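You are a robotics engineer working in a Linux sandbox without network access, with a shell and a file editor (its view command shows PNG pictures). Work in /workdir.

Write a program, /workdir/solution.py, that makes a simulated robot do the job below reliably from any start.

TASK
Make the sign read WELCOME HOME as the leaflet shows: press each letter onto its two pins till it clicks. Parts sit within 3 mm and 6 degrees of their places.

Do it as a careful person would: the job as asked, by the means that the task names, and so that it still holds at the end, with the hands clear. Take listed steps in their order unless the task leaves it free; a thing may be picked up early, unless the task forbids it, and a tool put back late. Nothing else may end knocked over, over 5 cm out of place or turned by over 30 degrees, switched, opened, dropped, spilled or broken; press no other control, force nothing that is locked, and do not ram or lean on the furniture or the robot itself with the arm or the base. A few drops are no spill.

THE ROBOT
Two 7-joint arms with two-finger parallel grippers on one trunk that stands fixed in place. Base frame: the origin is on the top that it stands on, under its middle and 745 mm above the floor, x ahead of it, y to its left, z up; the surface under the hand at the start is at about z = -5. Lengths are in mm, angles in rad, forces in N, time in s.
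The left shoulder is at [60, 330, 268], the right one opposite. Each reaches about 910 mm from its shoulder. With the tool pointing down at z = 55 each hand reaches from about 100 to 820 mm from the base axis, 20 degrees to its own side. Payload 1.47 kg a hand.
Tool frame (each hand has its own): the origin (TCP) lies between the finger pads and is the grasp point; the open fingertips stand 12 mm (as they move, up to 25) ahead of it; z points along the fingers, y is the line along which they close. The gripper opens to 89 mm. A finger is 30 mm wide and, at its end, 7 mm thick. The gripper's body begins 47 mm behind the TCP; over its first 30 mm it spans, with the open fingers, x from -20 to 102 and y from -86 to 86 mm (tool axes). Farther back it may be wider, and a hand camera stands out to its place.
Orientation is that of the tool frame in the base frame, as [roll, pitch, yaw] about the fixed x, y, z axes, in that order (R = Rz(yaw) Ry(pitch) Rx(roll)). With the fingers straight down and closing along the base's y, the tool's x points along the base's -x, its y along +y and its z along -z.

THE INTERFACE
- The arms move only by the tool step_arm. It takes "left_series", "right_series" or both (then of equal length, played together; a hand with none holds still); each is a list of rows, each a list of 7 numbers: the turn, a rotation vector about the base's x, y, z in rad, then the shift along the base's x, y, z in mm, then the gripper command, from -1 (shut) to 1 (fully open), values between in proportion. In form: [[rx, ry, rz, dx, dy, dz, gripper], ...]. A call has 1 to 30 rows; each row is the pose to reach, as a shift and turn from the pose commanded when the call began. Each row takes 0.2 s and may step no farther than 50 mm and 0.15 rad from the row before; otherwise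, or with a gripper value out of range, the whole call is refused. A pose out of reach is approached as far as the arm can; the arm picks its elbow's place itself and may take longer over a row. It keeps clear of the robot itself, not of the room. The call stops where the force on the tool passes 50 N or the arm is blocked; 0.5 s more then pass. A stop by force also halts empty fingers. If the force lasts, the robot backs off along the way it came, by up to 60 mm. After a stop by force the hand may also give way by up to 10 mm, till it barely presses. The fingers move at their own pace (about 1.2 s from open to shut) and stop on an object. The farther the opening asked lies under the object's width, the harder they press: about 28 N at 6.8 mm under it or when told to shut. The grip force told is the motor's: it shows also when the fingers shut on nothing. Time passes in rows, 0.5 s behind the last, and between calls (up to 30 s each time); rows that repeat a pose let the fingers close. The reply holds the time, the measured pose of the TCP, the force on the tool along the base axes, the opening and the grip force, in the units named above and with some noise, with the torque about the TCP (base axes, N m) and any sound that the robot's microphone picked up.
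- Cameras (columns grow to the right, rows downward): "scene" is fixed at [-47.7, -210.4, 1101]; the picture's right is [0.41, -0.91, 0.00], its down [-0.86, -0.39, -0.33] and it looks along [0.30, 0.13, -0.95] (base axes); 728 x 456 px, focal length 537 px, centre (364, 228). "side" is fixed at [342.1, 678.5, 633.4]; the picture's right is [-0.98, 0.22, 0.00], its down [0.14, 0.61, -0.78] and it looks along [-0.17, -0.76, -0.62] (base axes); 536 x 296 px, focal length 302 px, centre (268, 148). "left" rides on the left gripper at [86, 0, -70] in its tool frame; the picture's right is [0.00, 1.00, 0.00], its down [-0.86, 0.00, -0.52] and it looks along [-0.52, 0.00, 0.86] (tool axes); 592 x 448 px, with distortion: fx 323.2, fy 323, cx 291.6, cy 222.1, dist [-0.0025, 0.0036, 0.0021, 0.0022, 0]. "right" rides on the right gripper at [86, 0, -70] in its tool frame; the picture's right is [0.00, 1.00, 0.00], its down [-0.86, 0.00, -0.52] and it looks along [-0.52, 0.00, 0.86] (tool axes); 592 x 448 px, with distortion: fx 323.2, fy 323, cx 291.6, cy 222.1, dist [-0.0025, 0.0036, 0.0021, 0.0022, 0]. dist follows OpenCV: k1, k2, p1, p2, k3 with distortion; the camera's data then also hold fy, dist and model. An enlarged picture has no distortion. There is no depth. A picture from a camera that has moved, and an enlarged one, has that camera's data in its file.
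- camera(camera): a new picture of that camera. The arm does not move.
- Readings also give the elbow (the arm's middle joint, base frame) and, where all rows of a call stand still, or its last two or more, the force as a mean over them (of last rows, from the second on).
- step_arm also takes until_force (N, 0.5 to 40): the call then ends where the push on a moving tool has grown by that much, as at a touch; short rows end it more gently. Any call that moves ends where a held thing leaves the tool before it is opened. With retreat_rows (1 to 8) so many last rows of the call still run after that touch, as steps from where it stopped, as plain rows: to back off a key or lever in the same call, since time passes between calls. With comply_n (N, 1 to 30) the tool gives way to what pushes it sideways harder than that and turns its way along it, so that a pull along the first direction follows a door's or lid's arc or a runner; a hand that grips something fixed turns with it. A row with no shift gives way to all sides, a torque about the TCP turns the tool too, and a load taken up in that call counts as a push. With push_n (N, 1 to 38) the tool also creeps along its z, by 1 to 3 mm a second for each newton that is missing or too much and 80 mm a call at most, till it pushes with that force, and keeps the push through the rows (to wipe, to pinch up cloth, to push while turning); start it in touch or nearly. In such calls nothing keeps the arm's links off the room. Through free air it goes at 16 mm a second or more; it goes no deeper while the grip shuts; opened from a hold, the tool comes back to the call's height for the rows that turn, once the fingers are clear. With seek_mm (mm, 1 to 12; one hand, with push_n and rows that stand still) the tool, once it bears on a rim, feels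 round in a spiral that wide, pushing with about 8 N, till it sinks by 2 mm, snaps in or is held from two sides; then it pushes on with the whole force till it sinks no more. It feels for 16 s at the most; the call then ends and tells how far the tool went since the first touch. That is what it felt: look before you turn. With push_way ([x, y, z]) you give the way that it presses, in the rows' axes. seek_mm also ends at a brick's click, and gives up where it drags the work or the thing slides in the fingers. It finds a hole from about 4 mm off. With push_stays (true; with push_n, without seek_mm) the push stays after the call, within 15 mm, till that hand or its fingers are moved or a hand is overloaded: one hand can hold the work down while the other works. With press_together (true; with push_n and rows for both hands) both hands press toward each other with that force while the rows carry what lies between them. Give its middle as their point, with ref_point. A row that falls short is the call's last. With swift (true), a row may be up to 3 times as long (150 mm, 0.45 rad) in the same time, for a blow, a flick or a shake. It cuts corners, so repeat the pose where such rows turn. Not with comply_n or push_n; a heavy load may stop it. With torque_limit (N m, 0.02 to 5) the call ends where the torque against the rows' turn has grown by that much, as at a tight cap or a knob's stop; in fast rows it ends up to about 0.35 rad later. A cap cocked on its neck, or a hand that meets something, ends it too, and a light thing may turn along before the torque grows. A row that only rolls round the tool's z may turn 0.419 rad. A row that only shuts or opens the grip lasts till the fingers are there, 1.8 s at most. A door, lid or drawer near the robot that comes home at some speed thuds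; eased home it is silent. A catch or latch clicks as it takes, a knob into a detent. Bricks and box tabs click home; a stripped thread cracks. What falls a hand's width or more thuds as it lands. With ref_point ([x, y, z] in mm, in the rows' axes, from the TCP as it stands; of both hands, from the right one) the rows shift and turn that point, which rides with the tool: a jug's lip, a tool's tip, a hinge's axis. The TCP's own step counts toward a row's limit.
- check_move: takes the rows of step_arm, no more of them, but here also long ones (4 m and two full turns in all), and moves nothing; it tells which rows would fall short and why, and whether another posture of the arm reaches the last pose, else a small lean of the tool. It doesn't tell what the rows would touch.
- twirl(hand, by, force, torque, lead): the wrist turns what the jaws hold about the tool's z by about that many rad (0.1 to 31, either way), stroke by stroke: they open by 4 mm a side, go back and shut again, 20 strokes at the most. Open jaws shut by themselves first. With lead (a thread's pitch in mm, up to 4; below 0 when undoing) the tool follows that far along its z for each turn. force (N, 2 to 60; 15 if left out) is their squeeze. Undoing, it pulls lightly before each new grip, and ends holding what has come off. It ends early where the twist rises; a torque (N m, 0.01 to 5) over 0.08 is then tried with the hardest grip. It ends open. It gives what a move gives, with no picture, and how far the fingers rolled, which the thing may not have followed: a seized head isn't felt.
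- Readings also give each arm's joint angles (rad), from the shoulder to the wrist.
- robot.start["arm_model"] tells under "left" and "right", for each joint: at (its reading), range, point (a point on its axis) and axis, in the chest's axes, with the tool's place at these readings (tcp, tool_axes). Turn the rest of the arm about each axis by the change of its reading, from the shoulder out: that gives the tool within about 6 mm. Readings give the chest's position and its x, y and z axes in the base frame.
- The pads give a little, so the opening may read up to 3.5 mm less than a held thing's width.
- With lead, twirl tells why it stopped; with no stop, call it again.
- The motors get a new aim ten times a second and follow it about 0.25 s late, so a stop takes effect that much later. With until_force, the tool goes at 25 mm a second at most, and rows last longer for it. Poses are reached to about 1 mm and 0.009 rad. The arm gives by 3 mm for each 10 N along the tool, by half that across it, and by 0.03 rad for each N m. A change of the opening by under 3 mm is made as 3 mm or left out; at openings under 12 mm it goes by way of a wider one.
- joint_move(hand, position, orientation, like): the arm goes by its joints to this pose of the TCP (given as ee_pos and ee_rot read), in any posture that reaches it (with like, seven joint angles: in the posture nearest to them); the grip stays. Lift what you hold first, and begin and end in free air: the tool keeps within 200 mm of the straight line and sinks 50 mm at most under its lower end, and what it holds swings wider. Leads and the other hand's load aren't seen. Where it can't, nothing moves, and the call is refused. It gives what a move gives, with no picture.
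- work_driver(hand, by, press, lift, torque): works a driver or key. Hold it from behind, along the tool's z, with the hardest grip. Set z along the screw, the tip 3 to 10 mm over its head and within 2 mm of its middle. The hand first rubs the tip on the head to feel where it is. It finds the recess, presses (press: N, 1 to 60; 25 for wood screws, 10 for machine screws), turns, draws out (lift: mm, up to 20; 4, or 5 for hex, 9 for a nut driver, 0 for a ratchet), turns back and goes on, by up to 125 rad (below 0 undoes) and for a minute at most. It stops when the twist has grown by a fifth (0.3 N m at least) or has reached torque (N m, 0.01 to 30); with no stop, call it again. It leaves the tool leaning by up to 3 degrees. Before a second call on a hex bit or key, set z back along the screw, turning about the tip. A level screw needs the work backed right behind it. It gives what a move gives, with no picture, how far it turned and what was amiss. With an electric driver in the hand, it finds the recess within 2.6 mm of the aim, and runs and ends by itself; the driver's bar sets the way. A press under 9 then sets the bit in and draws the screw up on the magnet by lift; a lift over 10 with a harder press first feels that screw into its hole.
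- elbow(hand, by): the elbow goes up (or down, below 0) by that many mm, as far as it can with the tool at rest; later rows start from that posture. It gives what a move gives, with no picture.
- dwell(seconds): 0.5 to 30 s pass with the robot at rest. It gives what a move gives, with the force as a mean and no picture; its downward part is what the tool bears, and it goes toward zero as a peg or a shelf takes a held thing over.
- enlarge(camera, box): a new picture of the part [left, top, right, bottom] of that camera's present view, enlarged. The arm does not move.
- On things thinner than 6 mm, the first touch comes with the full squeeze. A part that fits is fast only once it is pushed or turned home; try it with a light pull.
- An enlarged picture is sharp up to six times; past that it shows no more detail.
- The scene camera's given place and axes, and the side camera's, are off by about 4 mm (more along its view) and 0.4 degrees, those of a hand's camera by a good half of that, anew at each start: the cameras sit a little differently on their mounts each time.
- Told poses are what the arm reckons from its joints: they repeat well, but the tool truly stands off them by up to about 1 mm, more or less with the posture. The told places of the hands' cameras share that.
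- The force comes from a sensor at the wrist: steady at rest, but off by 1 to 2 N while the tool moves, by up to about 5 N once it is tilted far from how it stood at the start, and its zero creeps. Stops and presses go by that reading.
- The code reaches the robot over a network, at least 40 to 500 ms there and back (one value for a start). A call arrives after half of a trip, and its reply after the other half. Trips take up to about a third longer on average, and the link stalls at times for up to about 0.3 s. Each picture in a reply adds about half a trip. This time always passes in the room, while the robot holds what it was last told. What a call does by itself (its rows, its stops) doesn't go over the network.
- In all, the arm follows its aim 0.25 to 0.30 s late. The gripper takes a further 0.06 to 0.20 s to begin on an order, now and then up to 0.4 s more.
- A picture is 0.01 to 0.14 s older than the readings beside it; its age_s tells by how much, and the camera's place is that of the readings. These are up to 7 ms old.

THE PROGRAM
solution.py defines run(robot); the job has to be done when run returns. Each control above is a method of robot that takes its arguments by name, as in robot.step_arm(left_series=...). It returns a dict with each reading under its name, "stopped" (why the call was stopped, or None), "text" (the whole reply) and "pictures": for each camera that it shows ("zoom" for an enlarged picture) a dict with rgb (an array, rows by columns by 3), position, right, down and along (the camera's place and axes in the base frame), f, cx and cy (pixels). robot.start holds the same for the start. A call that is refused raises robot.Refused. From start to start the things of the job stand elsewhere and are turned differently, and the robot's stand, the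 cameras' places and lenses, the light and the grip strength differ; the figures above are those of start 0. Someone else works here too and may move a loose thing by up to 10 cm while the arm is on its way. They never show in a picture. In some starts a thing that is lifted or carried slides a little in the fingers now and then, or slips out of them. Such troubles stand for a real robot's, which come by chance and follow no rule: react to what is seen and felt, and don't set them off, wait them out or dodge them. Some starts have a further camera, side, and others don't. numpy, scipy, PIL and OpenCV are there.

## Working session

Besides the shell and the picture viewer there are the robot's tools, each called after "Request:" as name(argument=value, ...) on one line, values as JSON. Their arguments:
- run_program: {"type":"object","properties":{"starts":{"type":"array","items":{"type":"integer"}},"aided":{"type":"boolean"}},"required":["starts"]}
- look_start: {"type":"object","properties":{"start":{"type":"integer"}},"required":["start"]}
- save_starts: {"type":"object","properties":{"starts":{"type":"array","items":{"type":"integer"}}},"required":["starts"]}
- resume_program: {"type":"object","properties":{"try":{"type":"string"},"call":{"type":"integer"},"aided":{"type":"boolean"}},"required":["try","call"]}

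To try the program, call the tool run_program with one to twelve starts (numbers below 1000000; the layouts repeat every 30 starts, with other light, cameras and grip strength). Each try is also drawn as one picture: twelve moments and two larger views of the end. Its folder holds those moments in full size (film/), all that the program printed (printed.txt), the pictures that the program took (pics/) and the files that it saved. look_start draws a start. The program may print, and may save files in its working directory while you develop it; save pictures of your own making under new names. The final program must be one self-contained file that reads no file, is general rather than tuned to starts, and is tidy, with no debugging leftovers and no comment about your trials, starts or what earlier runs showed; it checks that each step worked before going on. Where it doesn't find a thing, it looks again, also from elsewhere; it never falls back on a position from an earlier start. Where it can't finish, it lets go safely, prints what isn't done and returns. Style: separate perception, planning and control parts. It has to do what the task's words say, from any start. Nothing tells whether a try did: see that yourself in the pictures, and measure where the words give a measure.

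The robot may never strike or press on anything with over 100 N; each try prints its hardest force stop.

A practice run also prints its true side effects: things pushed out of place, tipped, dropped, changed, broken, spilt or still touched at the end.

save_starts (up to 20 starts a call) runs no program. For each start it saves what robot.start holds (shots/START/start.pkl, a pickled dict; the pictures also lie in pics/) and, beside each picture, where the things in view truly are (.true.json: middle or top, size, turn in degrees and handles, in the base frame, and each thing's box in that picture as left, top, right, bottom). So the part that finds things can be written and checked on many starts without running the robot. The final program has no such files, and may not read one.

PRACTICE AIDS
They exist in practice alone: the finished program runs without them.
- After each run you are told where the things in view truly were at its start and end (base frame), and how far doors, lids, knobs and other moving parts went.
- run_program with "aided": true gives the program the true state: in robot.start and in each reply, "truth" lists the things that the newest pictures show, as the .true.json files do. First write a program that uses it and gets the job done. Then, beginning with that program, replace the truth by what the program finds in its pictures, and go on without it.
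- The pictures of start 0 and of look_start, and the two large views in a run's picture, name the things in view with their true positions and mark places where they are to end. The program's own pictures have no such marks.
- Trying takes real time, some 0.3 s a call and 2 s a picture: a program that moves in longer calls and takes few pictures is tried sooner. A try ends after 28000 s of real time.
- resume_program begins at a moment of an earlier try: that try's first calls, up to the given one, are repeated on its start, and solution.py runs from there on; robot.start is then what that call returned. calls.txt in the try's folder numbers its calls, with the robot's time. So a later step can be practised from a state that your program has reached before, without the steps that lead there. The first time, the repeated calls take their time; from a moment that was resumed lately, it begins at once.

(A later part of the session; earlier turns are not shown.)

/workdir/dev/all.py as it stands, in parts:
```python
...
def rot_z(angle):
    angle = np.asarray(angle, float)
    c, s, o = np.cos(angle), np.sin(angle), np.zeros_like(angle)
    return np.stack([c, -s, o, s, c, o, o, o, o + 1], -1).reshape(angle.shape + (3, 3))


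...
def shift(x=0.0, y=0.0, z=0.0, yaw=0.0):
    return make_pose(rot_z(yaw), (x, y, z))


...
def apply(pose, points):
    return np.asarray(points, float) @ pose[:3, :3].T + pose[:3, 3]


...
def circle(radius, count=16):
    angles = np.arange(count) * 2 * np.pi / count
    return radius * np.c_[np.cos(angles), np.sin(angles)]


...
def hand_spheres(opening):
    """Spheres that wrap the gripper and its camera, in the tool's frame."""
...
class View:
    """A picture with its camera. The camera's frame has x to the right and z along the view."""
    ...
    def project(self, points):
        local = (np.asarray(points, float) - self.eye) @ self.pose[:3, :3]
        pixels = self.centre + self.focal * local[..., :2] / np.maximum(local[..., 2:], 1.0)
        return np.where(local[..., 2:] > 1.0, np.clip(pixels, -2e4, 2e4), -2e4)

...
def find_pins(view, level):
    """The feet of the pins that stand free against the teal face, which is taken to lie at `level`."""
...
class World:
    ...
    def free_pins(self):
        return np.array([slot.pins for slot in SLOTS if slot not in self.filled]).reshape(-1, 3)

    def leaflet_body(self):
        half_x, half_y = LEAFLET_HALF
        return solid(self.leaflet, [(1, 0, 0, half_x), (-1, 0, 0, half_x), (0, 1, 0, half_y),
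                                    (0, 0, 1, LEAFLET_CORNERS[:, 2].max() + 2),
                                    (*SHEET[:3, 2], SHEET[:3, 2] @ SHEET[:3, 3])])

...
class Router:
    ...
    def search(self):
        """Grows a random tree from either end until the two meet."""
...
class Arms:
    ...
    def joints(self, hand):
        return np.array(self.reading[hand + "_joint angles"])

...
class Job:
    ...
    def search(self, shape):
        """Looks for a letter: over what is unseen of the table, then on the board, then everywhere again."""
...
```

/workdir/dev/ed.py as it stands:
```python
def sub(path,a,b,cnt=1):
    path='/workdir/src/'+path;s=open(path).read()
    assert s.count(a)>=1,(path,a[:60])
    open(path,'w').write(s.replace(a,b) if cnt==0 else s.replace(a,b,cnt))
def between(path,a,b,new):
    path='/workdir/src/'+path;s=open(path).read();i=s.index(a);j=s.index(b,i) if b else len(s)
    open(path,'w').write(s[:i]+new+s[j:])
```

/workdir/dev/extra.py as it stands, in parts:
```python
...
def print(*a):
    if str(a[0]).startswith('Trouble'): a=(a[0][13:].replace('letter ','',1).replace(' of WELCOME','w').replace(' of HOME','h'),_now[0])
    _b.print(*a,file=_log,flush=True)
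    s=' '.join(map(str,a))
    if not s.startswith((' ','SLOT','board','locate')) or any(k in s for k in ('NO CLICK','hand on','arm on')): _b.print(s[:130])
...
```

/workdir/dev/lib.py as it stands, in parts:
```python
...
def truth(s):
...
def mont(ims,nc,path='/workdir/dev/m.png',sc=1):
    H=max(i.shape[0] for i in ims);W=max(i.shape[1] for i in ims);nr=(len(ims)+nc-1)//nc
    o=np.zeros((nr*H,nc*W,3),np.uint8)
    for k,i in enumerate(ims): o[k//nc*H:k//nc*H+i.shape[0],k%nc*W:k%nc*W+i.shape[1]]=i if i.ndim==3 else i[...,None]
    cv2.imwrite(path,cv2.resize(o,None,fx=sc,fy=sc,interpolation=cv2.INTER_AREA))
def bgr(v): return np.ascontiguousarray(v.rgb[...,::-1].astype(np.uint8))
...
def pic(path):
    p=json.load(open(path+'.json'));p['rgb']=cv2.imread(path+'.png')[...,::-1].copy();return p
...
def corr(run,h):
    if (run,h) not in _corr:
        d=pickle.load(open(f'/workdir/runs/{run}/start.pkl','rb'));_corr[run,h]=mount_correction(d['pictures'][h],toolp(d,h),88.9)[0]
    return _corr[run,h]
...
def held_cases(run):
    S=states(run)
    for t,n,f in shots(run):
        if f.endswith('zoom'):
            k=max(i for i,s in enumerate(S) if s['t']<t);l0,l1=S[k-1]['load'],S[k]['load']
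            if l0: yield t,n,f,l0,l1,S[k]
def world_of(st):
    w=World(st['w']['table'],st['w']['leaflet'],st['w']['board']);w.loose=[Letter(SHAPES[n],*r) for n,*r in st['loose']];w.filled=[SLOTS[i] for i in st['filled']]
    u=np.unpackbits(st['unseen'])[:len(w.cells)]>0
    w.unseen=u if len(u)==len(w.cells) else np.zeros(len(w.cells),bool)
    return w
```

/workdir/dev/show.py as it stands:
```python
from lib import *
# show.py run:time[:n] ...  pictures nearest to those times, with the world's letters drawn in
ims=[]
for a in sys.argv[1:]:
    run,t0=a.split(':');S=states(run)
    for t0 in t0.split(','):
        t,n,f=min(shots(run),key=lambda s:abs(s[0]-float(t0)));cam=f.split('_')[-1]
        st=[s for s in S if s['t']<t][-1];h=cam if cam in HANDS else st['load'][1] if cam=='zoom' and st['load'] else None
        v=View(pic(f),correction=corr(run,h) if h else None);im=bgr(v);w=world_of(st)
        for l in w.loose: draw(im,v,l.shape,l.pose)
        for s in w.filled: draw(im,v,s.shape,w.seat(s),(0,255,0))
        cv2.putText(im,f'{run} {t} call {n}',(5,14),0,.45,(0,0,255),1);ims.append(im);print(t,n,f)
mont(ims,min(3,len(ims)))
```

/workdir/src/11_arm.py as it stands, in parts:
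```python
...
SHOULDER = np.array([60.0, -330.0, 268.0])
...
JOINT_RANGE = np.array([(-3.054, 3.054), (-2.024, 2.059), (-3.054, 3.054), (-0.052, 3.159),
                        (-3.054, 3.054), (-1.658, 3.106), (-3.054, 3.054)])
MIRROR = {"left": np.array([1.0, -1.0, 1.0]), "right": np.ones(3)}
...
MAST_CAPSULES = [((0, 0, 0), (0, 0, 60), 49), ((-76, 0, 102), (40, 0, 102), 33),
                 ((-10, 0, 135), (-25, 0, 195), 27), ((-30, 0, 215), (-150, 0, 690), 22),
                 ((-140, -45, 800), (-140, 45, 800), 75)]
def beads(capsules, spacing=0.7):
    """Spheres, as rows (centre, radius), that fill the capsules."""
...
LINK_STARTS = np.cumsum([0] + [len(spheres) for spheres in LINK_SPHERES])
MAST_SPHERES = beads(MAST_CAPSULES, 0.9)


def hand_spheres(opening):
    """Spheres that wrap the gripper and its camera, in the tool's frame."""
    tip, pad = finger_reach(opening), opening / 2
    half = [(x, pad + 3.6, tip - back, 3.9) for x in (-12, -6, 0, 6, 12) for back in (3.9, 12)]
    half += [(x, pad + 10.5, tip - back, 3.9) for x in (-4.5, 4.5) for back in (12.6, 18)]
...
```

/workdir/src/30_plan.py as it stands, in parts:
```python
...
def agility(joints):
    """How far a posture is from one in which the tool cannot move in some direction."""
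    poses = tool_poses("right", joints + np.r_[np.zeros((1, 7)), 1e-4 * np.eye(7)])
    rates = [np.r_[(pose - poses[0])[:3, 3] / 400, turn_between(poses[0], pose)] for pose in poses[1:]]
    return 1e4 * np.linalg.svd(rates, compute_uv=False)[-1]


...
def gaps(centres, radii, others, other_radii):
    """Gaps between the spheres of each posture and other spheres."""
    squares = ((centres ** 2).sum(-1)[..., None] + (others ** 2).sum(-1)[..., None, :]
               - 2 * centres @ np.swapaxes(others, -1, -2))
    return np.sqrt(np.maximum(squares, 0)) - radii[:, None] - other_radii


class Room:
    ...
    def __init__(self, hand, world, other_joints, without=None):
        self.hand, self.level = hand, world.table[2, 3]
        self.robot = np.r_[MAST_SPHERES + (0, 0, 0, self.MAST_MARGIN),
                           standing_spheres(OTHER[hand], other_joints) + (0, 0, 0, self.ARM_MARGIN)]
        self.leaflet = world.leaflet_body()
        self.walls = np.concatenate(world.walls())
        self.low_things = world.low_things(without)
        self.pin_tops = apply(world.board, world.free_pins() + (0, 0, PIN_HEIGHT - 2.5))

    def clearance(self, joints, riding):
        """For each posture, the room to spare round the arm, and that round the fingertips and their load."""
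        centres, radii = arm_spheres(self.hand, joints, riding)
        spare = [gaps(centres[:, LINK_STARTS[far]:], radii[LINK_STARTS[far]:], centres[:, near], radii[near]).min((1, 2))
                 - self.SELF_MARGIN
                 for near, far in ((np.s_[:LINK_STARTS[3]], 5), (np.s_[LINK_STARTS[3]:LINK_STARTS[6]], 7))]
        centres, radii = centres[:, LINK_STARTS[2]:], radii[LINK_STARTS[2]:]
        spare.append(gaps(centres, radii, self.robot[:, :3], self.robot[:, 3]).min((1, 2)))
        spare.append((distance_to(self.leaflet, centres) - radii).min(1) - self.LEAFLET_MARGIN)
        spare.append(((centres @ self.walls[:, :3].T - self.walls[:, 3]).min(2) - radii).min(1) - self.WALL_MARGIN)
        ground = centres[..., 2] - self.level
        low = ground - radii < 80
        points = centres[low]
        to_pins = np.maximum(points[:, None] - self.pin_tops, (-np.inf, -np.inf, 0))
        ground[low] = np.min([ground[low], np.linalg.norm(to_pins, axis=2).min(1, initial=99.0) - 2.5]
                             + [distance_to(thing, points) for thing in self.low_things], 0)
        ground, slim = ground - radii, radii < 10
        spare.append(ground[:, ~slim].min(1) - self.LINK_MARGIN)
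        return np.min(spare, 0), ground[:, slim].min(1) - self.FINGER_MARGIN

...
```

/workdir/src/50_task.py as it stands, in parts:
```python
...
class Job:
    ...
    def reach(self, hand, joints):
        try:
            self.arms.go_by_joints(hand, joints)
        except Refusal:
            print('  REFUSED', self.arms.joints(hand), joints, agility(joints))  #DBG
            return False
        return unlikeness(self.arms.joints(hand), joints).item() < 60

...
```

Request:
run_program(starts=[22])

```text
start 22: the program ran to its end; ended at 137 s after 131 calls; force stops 0; side effects: none; picture: runs/016_start22/film.png
truly, at the start (base frame, mm): sign board middle [305.0, -66.0, 5.0], turned -89.0 degrees; wooden w letter middle [319.0, -515.0, 0.0], turned 141.0 degrees; wooden e letter middle [110.0, -87.0, 0.0], turned 157.0 degrees; wooden l letter middle [440.0, -256.0, 0.0], turned -17.0 degrees; wooden c letter middle [409.0, 227.0, 0.0], turned -26.0 degrees; wooden o letter middle [240.0, -423.0, 0.0], turned 98.0 degrees; wooden m letter middle [527.0, 168.0, 0.0], turned -8.0 degrees; wooden e letter middle [352.0, -427.0, 0.0], turned 15.0 degrees; wooden h letter middle [529.0, 330.0, 0.0], turned -7.0 degrees; wooden o letter middle [267.0, 215.0, 0.0], turned 71.0 degrees; wooden m letter middle [544.0, -413.0, 0.0], turned 86.0 degrees; wooden e letter middle [246.0, 395.0, 0.0], turned -77.0 degrees; sign leaflet middle [597.0, -124.0, 124.0], turned -93.0 degrees
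truly, at the end (base frame, mm): sign board middle [305.0, -66.0, 5.0], turned -89.0 degrees; wooden w letter middle [319.0, -515.0, 0.0], turned 141.0 degrees; wooden e letter middle [110.0, -87.0, 0.0], turned 157.0 degrees; wooden l letter middle [440.0, -256.0, 0.0], turned -17.0 degrees; wooden c letter middle [409.0, 227.0, 0.0], turned -26.0 degrees; wooden o letter middle [240.0, -423.0, 0.0], turned 98.0 degrees; wooden m letter middle [527.0, 168.0, 0.0], turned -8.0 degrees; wooden e letter middle [352.0, -427.0, 0.0], turned 15.0 degrees; wooden h letter middle [529.0, 330.0, 0.0], turned -7.0 degrees; wooden o letter middle [267.0, 215.0, 0.0], turned 71.0 degrees; wooden m letter middle [544.0, -413.0, 0.0], turned 86.0 degrees; wooden e letter middle [246.0, 395.0, 0.0], turned -77.0 degrees; sign leaflet middle [597.0, -124.0, 124.0], turned -93.0 degrees
```

```bash
cd /workdir/dev && grep probe ../runs/016_start22/log.txt | head -4; python3 -c "
import pickle
r=pickle.load(open('../runs/016_start22/res.pkl','rb'));print(r[0][-1][:1500])"
```

```text
 probe flip right 0 20 0 0 63 right hand would fall short: row 20, 21, 22, 23, 24, 25, 26, 27, 28, 29, 30 (row 20: the arm would meet the robot's body; short by 4.0 mm and 0.0 rad; no clear posture reaches the last pose from here)
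 probe flip right 0 70 0 0 63 right hand would fall short: row 20, 21, 22, 23, 24, 25, 26, 27, 28, 29, 30 (row 20: the arm would meet the robot's body; short by 4.0 mm and 0.0 rad; no clear posture reaches the last pose from here)
 probe flip right 0 120 0 0 63 right hand would fall short: row 21, 22, 23, 24, 25, 26, 27, 28, 29, 30 (row 21: the arm would meet the robot's body; short by 5.0 mm and 0.0 rad; no clear posture reaches the last pose from here)
 probe flip right 0 20 0 0 20 right hand would fall short: row 20, 21, 22, 23, 24, 25, 26, 27, 28, 29, 30 (row 20: the arm would meet the robot's body; short by 4.0 mm and 0.0 rad; no clear posture reaches the last pose from here)
right hand would fall short: row 20, 21, 22, 23, 24, 25, 26, 27, 28, 29, 30 (row 20: the arm would meet the robot's body; short by 4.0 mm and 0.0 rad; no clear posture reaches the last pose from here)
```

```bash
cd /workdir/dev && cat > t21.py <<'E'
from lib import *
import re
for tag,hand,base,az,z,yaw,lean,op,poses,text in pickle.load(open('../runs/016_start22/res.pkl','rb')):
    m=re.search(r'\(row (\d+): (.*?); short by (\S+) mm',text)
    if not m: print(tag,z,round(yaw,1),lean,op,text[:60]);continue
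    k=int(m.group(1))-1;P=poses[k];r=np.linalg.norm(P[:2,3]-base)+float(m.group(3))
    P=shift(*rot_z(az)@(float(m.group(3)),0,0))@P
    hs=hand_spheres(op);c=apply(P,hs[:,:3]);g=np.linalg.norm(c[:,:2]-base,axis=1)-hs[:,3];i=g.argmin()
    print(tag,'z',z,'yaw',round(yaw,1),'lean',lean,'op',op,'row',k+1,m.group(2)[-12:],'r',round(r),'inner',round(g.min()),hs[i,:3].round(),'at z',round(c[i,2]))
E
python3 t21.py
```

```text
flip z 20 yaw 0 lean 0 op 63 row 20 robot's body r 129 inner 68 [ -44.    8. -122.] at z 142
flip z 70 yaw 0 lean 0 op 63 row 20 robot's body r 129 inner 68 [ -44.    8. -122.] at z 192
flip z 120 yaw 0 lean 0 op 63 row 21 robot's body r 125 inner 64 [ -44.    8. -122.] at z 242
flip z 20 yaw 0 lean 0 op 20 row 20 robot's body r 129 inner 68 [ -44.    8. -122.] at z 142
flip z 70 yaw 0 lean 0 op 20 row 20 robot's body r 129 inner 68 [ -44.    8. -122.] at z 192
flip z 120 yaw 0 lean 0 op 20 row 21 robot's body r 125 inner 64 [ -44.    8. -122.] at z 242
flip z 20 yaw 1.6 lean 0 op 63 row 11 robot's body r 175 inner 100 [  0. -56. -52.] at z 72
flip z 70 yaw 1.6 lean 0 op 63 row 16 robot's body r 152 inner 78 [  0. -56. -52.] at z 122
flip z 120 yaw 1.6 lean 0 op 63 row 17 robot's body r 144 inner 70 [  0. -56. -52.] at z 172
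flip z 20 yaw 1.6 lean 0 op 20 row 11 robot's body r 175 inner 121 [   0.  -18. -102.] at z 122
flip z 70 yaw 1.6 lean 0 op 20 row 19 robot's body r 136 inner 82 [   0.  -18. -102.] at z 172
flip z 120 yaw 1.6 lean 0 op 20 row 19 robot's body r 136 inner 82 [   0.  -18. -102.] at z 222
flip z 20 yaw 2.8 lean 0 op 63 row 10 robot's body r 179 inner 74 [ 92.   0. -83.] at z 103
flip z 70 yaw 2.8 lean 0 op 63 row 11 robot's body r 176 inner 71 [ 92.   0. -83.] at z 153
flip z 120 yaw 2.8 lean 0 op 63 row 13 robot's body r 165 inner 61 [ 92.   0. -83.] at z 203
flip z 20 yaw 2.8 lean 0 op 20 row 10 robot's body r 179 inner 74 [ 92.   0. -83.] at z 103
flip z 70 yaw 2.8 lean 0 op 20 row 11 robot's body r 176 inner 71 [ 92.   0. -83.] at z 153
flip z 120 yaw 2.8 lean 0 op 20 row 13 robot's body r 165 inner 61 [ 92.   0. -83.] at z 203
norm z 20 yaw 0 lean 0 op 63 row 17 robot's body r 180 inner 119 [ -44.    8. -122.] at z 142
norm z 70 yaw 0 lean 0 op 63 row 21 he shoulder) r 160 inner 99 [ -44.    8. -122.] at z 192
norm z 20 yaw 0 lean 0.2 op 63 row 24 he shoulder) r 125 inner 85 [ -44.    8. -100.] at z 127
norm z 70 yaw 0 lean 0.2 op 63 row 27 robot's body r 111 inner 71 [ -44.    8. -100.] at z 177
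norm z 20 yaw 0 lean 0.4 op 63 row 27 robot's body r 93 inner 75 [ -44.    8. -100.] at z 129
norm z 70 yaw 0 lean 0.4 op 63 row 26 robot's body r 98 inner 80 [ -44.    8. -100.] at z 179
norm z 20 yaw 0 lean 0.6 op 63 row 24 robot's body r 86 inner 71 [-12.  35.  17.] at z 13
norm z 70 yaw 0 lean 0.6 op 63 row 21 robot's body r 100 inner 84 [-12.  35.  17.] at z 63
norm z 20 yaw 0 lean 0.8 op 63 row 20 robot's body r 84 inner 69 [-12.  35.  17.] at z 17
norm z 70 yaw 0 lean 0.8 op 63 row 17 robot's body r 101 inner 84 [-12.  35.  17.] at z 67
norm z 20 yaw 0.5 lean 0 op 63 row 17 robot's body r 179 inner 120 [ -44.   -8. -122.] at z 142
norm z 70 yaw 0.5 lean 0 op 63 row 21 he shoulder) r 160 inner 101 [ -44.   -8. -122.] at z 192
norm z 20 yaw 0.5 lean 0.2 op 63 row 24 he shoulder) r 125 inner 87 [ -44.   -8. -100.] at z 126
norm z 70 yaw 0.5 lean 0.2 op 63 row 26 robot's body r 113 inner 75 [ -44.   -8. -100.] at z 176
norm z 20 yaw 0.5 lean 0.4 op 63 row 24 robot's body r 106 inner 75 [-12. -35.  17.] at z 15
norm z 70 yaw 0.5 lean 0.4 op 63 row 22 robot's body r 115 inner 83 [-12. -35.  17.] at z 65
norm z 20 yaw 0.5 lean 0.6 op 63 row 20 robot's body r 107 inner 75 [-12. -35.  17.] at z 22
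norm z 70 yaw 0.5 lean 0.6 op 63 row 18 robot's body r 116 inner 84 [-12. -35.  17.] at z 72
norm z 20 yaw 0.5 lean 0.8 op 63 row 15 robot's body r 109 inner 78 [-12. -35.  17.] at z 28
norm z 70 yaw 0.5 lean 0.8 op 63 row 14 robot's body r 115 inner 84 [-12. -35.  17.] at z 78
norm z 20 yaw 2.8 lean 0 op 63 row 17 robot's body r 179 inner 74 [ 92.   0. -83.] at z 103
norm z 70 yaw 2.8 lean 0 op 63 row 18 robot's body r 174 inner 69 [ 92.   0. -83.] at z 153
norm z 20 yaw 2.8 lean 0.2 op 63 row 18 robot's body r 155 inner 68 [ 92.   0. -83.] at z 119
norm z 70 yaw 2.8 lean 0.2 op 63 row 19 robot's body r 152 inner 65 [ 92.   0. -83.] at z 169
norm z 20 yaw 2.8 lean 0.4 op 63 row 19 robot's body r 133 inner 67 [ 92.   0. -83.] at z 131
norm z 70 yaw 2.8 lean 0.4 op 63 row 19 robot's body r 130 inner 65 [ 92.   0. -83.] at z 181
norm z 20 yaw 2.8 lean 0.6 op 63 row 19 robot's body r 111 inner 68 [ 92.   0. -83.] at z 138
norm z 70 yaw 2.8 lean 0.6 op 63 row 19 robot's body r 111 inner 68 [ 92.   0. -83.] at z 188
norm z 20 yaw 2.8 lean 0.8 op 63 row 17 robot's body r 100 inner 75 [ 12. -35.  17.] at z 24
norm z 70 yaw 2.8 lean 0.8 op 63 row 15 robot's body r 111 inner 85 [ 12. -35.  17.] at z 74
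other z 20 yaw 0 lean 0 op 63 row 10 he other arm r 182 inner 121 [ -44.    8. -122.] at z 142
other z 70 yaw 0 lean 0 op 63 row 9 he other arm r 185 inner 124 [ -44.    8. -122.] at z 192
other z 20 yaw 0 lean 0 op 20 row 10 he other arm r 182 inner 121 [ -44.    8. -122.] at z 142
other z 70 yaw 0 lean 0 op 20 row 9 he other arm r 185 inner 124 [ -44.    8. -122.] at z 192
other z 20 yaw 1.6 lean 0 op 63 row 10 he other arm r 183 inner 109 [  0. -56. -52.] at z 72
other z 70 yaw 1.6 lean 0 op 63 row 9 he other arm r 186 inner 112 [  0. -56. -52.] at z 122
other z 20 yaw 1.6 lean 0 op 20 row 10 he other arm r 183 inner 129 [   0.  -40. -165.] at z 185
other z 70 yaw 1.6 lean 0 op 20 row 9 he other arm r 186 inner 132 [   0.  -18. -102.] at z 172
other z 20 yaw 3.1 lean 0 op 63 row 9 he other arm r 183 inner 69 [ 92.   0. -83.] at z 103
other z 70 yaw 3.1 lean 0 op 63 row 9 he other arm r 186 inner 72 [ 92.   0. -83.] at z 153
other z 20 yaw 3.1 lean 0 op 20 row 9 he other arm r 183 inner 69 [ 92.   0. -83.] at z 103
other z 70 yaw 3.1 lean 0 op 20 row 9 he other arm r 186 inner 72 [ 92.   0. -83.] at z 153
```

```bash
cd /workdir/dev && cat > p.py <<'E'
from ed import *
sub('11_arm.py','(-1.658, 3.106)','(-1.5, 3.106)')
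sub('11_arm.py','''MAST_SPHERES = beads(MAST_CAPSULES, 0.9)
''','''MAST_SPHERES = beads(MAST_CAPSULES, 0.9)

# The robot keeps a hand out of this space round its own arm's foot, and round the other arm's.
OWN_FOOT = beads([((0, 0, -255), (0, 0, -255), 75), ((0, 0, -215), (0, 0, -185), 84), ((0, 0, -150), (0, 0, -150), 80),
                  ((0, 0, -110), (0, 0, -60), 73)]) + (*SHOULDER, 0)
OTHER_FOOT = beads([((0, 0, -220), (0, 0, 0), 150)]) + (*SHOULDER * MIRROR["left"], 0)
''')
sub('30_plan.py','''        self.leaflet = world.leaflet_body()
''','''        self.feet = np.r_[OWN_FOOT, OTHER_FOOT] * (*MIRROR[hand], 1)
        self.leaflet = world.leaflet_body()
''')
sub('30_plan.py','''        centres, radii = centres[:, LINK_STARTS[2]:], radii[LINK_STARTS[2]:]
''','''        spare.append(gaps(centres[:, LINK_STARTS[6]:], radii[LINK_STARTS[6]:], self.feet[:, :3], self.feet[:, 3]).min((1, 2)))
        centres, radii = centres[:, LINK_STARTS[2]:], radii[LINK_STARTS[2]:]
''')
sub('50_task.py','''        except Refusal:
            print('  REFUSED', self.arms.joints(hand), joints, agility(joints))  #DBG
''','''        except Refusal:
            print('  REFUSED', self.arms.joints(hand), joints, agility(joints), __import__('sys').exc_info()[1])  #DBG
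''')
E
python3 p.py; cat > t22.py <<'E'
from lib import *
o=[]
for s in range(30):
    t=truth(s)
    for n,P in t['letters']:
        d=min(np.linalg.norm(P[:2,3]-(60,y)) for y in(330,-330));m=np.linalg.norm(P[:2,3])
        if d<135 or m<135: o.append((round(d),round(m),s,n,P[:2,3]))
    if len(t['letters'])<11: print(s,len(t['letters']))
for x in sorted(o,key=lambda x:min(x[:2])): print(*x)
E
python3 t22.py; python3 show.py 015_start0:764.4,789.7 015_start9:507 015_start13:1474.3,1484.9,1544.4
```

```text
1 10
13 10
24 10
309 98 3 H [95. 23.]
98 237 21 E [  40. -234.]
99 431 3 W [  50. -428.]
101 328 6 O [ 153. -290.]
101 285 17 O [ 128. -255.]
232 104 25 M [ 18. 102.]
105 238 0 O [  10. -238.]
105 387 28 M [ 163. -351.]
246 108 20 H [68. 84.]
110 421 17 E [150. 393.]
112 430 7 E [ 10. 430.]
225 112 9 E [   6. -112.]
228 113 3 O [  48. -102.]
286 114 9 O [104.  47.]
231 116 7 W [ 60. -99.]
117 232 8 W [  86. -216.]
117 367 28 C [177. 322.]
119 286 26 M [ 145. -247.]
121 385 13 E [181. 340.]
121 215 14 O [  48. -210.]
320 123 11 M [122. -16.]
263 124 14 M [102. -70.]
124 274 24 E [140. 235.]
126 358 3 L [ 184. -307.]
126 231 4 O [ 97. 210.]
245 127 2 M [92. 87.]
127 456 7 E [125. 439.]
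128 445 16 O [ 154. -417.]
129 206 3 M [  31. -204.]
130 231 28 E [ -23. -230.]
132 213 2 E [ 75. 199.]
132 349 17 O [187. 295.]
133 246 27 E [123. 213.]
134 262 1 M [139. 222.]
134 369 10 O [ 193. -314.]
134 282 10 E [ 155. -236.]
134 243 15 H [121. 211.]
135 469 0 W [ 108. -456.]
764.8 441 /workdir/runs/015_start0/pics/515_left
790.0 453 /workdir/runs/015_start0/pics/527_left
507.5 245 /workdir/runs/015_start9/pics/290_left
1474.8 680 /workdir/runs/015_start13/pics/779_left
1485.2 683 /workdir/runs/015_start13/pics/782_left
1544.8 718 /workdir/runs/015_start13/pics/818_right
```

```bash
cd /workdir && grep -v "   jm\|^left_\|^right_\|^chest" runs/015_start0/log.txt | sed -n '/SLOT M 6/,$p' | cut -c1-170 | head -50; echo; grep -v "   jm\|^left_\|^right_\|^chest" runs/015_start9/log.txt | sed -n '/SLOT M 4/,$p' | cut -c1-170 | head -50
```

```text
SLOT M 479.8
 pick [134.49 178.13   5.73] -3 right 2 lean 0.0 play 14.0 cost 2.6 0.1
  seen [134.43 179.66   5.55] 1.0 0.003
  grip 0.6 27.3 F [0.7, 0.4, 0.3] off [ 0.03  0.35 -0.47]
 mount 0.8
  held 0.98 [-0.26  0.11 -0.77] [-0.17  0.08 -0.18] w 50.0
locate 4 4
M (3h): its pins were not where they had been. 507.4
 mount 0.7
  held 0.97 [-0.41 -0.51 -1.15] [ 0.2  -2.65  0.11] w 50.0
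locate 4 4
M (3h): its pins were not where they had been. 526.2
 mount 0.7
  held 0.98 [-0.59  0.09 -1.63] [-0.2  -3.27  0.08] w 50.0
locate 4 4
M (3h): its pins were not where they had been. 545.3
 lay [-272.12   11.49    8.91] 0.2
  held 0.99 [-0.53  0.02 -1.02] [ 0.21 -3.18  0.04] w 50.0
 pick [-272.12   11.49    8.91] 180 left 0 lean 0.0 play 14.0 cost 1.9 0.0
  seen [-272.04   10.9     5.48] 1.0 0.002
  grip 0.6 27.7 F [0.1, 0.5, 0.0] off [ 0.1   0.41 -0.31]
 mount 0.1
M (3h): no free way for the arm. 607.6
 mount 0.1
M (3h): no free way for the arm. 607.6
 mount 0.1
M (3h): no free way for the arm. 607.6
 lay [-272.12   11.49    8.91] 0.0
  held 0.99 [ 0.04 -0.23 -0.29] [ 0.53 -0.23  0.26] w 50.0
 pick [-272.12   11.49    8.91] 90 left 0 lean 0.0 play 14.0 cost 1.9 0.0
  seen [-271.96   11.33    5.48] 1.0 0.004
  grip 0.6 27.1 F [0.1, 0.7, 0.3] off [ 0.27  0.18 -0.23]
 mount 0.1
M (3h): no free way for the arm. 657.5
 mount 0.1
M (3h): no free way for the arm. 657.5
 lay [-272.12   11.49    8.91] 0.0
  held 0.99 [ 0.18 -0.14 -0.32] [0.21 0.33 0.22] w 50.0
SLOT E 686.5
 pick [   5.24 -111.08    5.93] -72 left 0 lean 0.0 play 14.0 cost 4.5 3.8
  seen [   6.26 -111.86    6.  ] 1.0 0.001
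  grip 0.6 28.1 F [-0.1, 0.5, 0.4] off [-0.05 -0.13 -0.59]
 mount 0.0
  held 1.0 [ 0.47  0.3  -0.74] [-0.03 -0.72  0.03] w 50.0
  seat 3 3 miss [0.17 0.24] moved [ 0.21 -0.24 -0.79] 0.01
  above [  0.32   0.3   -0.08  -0.38  -0.05 -22.96]
  down [ 0.08  0.11 -1.16] [1.7, -1.1, 1.8]
  held 1.0 [ 0.1  -0.3  -0.07] [-0.04  0.16  0.02] w 50.0
  sits [-0.21 -0.47  1.99] [-0.1   0.29 -0.13]
  heard snap 725.6
```

View /workdir/dev/m.png

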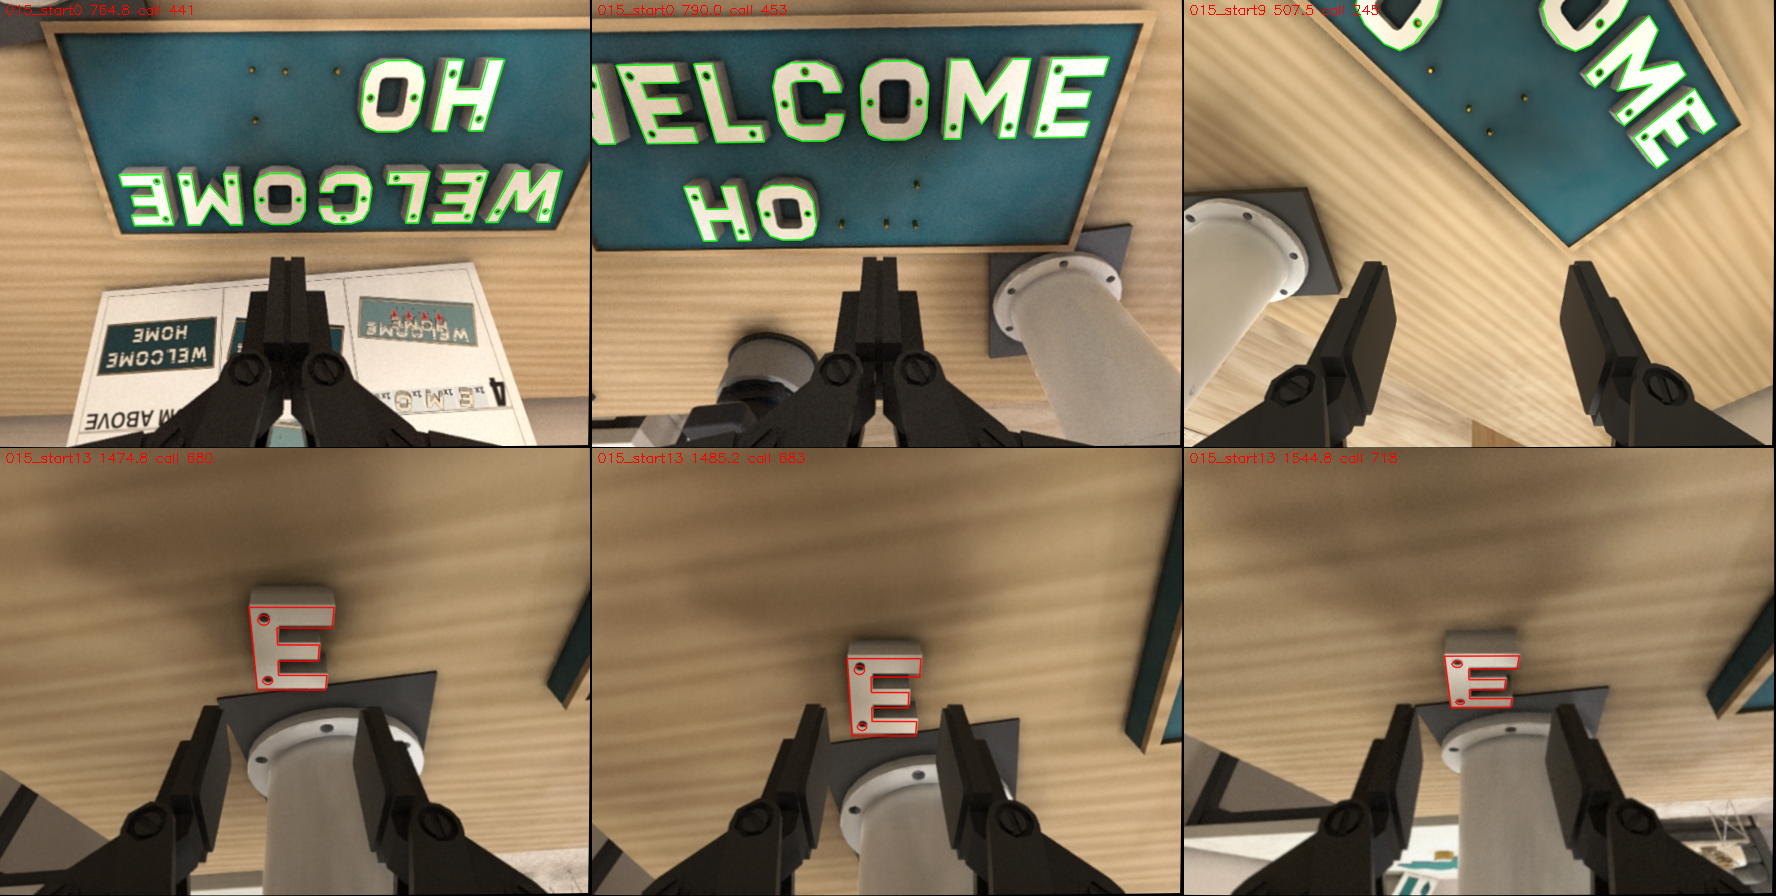

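```bash
cd /workdir && cat > dev/lg.sh <<'E'
#!/bin/bash
# lg.sh run from_pattern lines
grep -v "   jm\|^left_\|^right_\|^chest\|joints allow" /workdir/runs/$1/log.txt | sed -n "/$2/,\$p" | cut -c1-${4:-170} | head -${3:-50}
E
chmod +x dev/lg.sh; grep -n SLOT runs/015_start0/log.txt | tail -3; dev/lg.sh 015_start0 "SLOT M 7" 24; grep -h "^  seat" runs/015_*/log.txt | awk '{print $2,$3}' | sort -n | uniq -c | tr '\n' ';'
```

```text
250:SLOT O 482.6
431:SLOT M 728.2
500:SLOT E 890.7
SLOT M 728.2
 pick [ 152.48 -605.84   10.79] -175 right 1 lean 0.0 play 14.0 cost 4.5 0.6
  seen [ 153.52 -607.49   10.66] 0.99 0.001
  grip 0.6 27.4 F [-0.5, -0.7, -0.1] off [-0.23 -0.6   0.07]
 mount 1.9
  held 0.95 [ 0.44  0.08 -0.54] [-0.68  0.04  0.45] w 50.0
  seat 3 3 miss [37.95  0.05] moved [0.03 0.53 0.17] -0.02
locate 4 4
M (3h): its pins were not where they had been. 764.6
 mount 2.1
  held 0.97 [ 0.21 -0.05 -1.5 ] [ 0.24  2.92 -0.12] w 50.0
  seat 3 3 miss [38.06  0.11] moved [-1.24  1.02 -0.23] -0.08
locate 4 4
M (3h): its pins were not where they had been. 789.9
 mount 1.7
  held 0.97 [ 0.98 -0.46 -1.77] [ 0.07  3.92 -0.25] w 50.0
  seat 3 3 miss [38.02  0.08] moved [-0.17  0.62 -0.13] -0.09
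locate 4 4
M (3h): its pins were not where they had been. 815.6
 lay [297.83 166.83  12.26] 0.1
  held 1.0 [-0.21  0.39  0.32] [0.2  0.47 0.05] w 50.0
 pick [297.83 166.83  12.26] 45 left 0 lean 0.0 play 14.0 cost 1.9 0.5
  seen [297.8  167.38  10.58] 1.0 0.003
  grip 0.6 27.4 F [-0.8, -0.3, 0.0] off [ 0.29  0.16 -0.11]
     14 2 2;      8 3 3;      8 4 4;      9 5 5;      6 6 6;      4 7 7;      5 8 8;      6 9 9;      7 10 10;      1 11 11;
```

```bash
cd /workdir/dev && cat > t23.py <<'E'
from lib import *
ims=[]
for a in sys.argv[1:]:
  run,lo,hi=a.split(':')
  for t,n,f,l0,l1,st in held_cases(run):
    if float(lo)<t<float(hi):
        w=world_of(st);v=View(pic(f),correction=corr(run,l0[1]));im=bgr(v)
        for p in apply(w.board,w.free_pins()): cv2.circle(im,tuple(int(x) for x in v.project(p)),14,(0,255,0),1)
        for p in find_pins(v,w.board[2,3]): cv2.circle(im,tuple(int(x) for x in v.project(p)),3,(0,0,255),-1)
        ims.append(im);print(t,n,f)
mont(ims,3)
E
python3 t23.py 015_start0:740:800 015_start9:490:540
```

```text
754.7 435 /workdir/runs/015_start0/pics/509_zoom
778.1 447 /workdir/runs/015_start0/pics/521_zoom
498.9 240 /workdir/runs/015_start9/pics/285_zoom
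517.7 249 /workdir/runs/015_start9/pics/294_zoom
536.8 258 /workdir/runs/015_start9/pics/303_zoom
```

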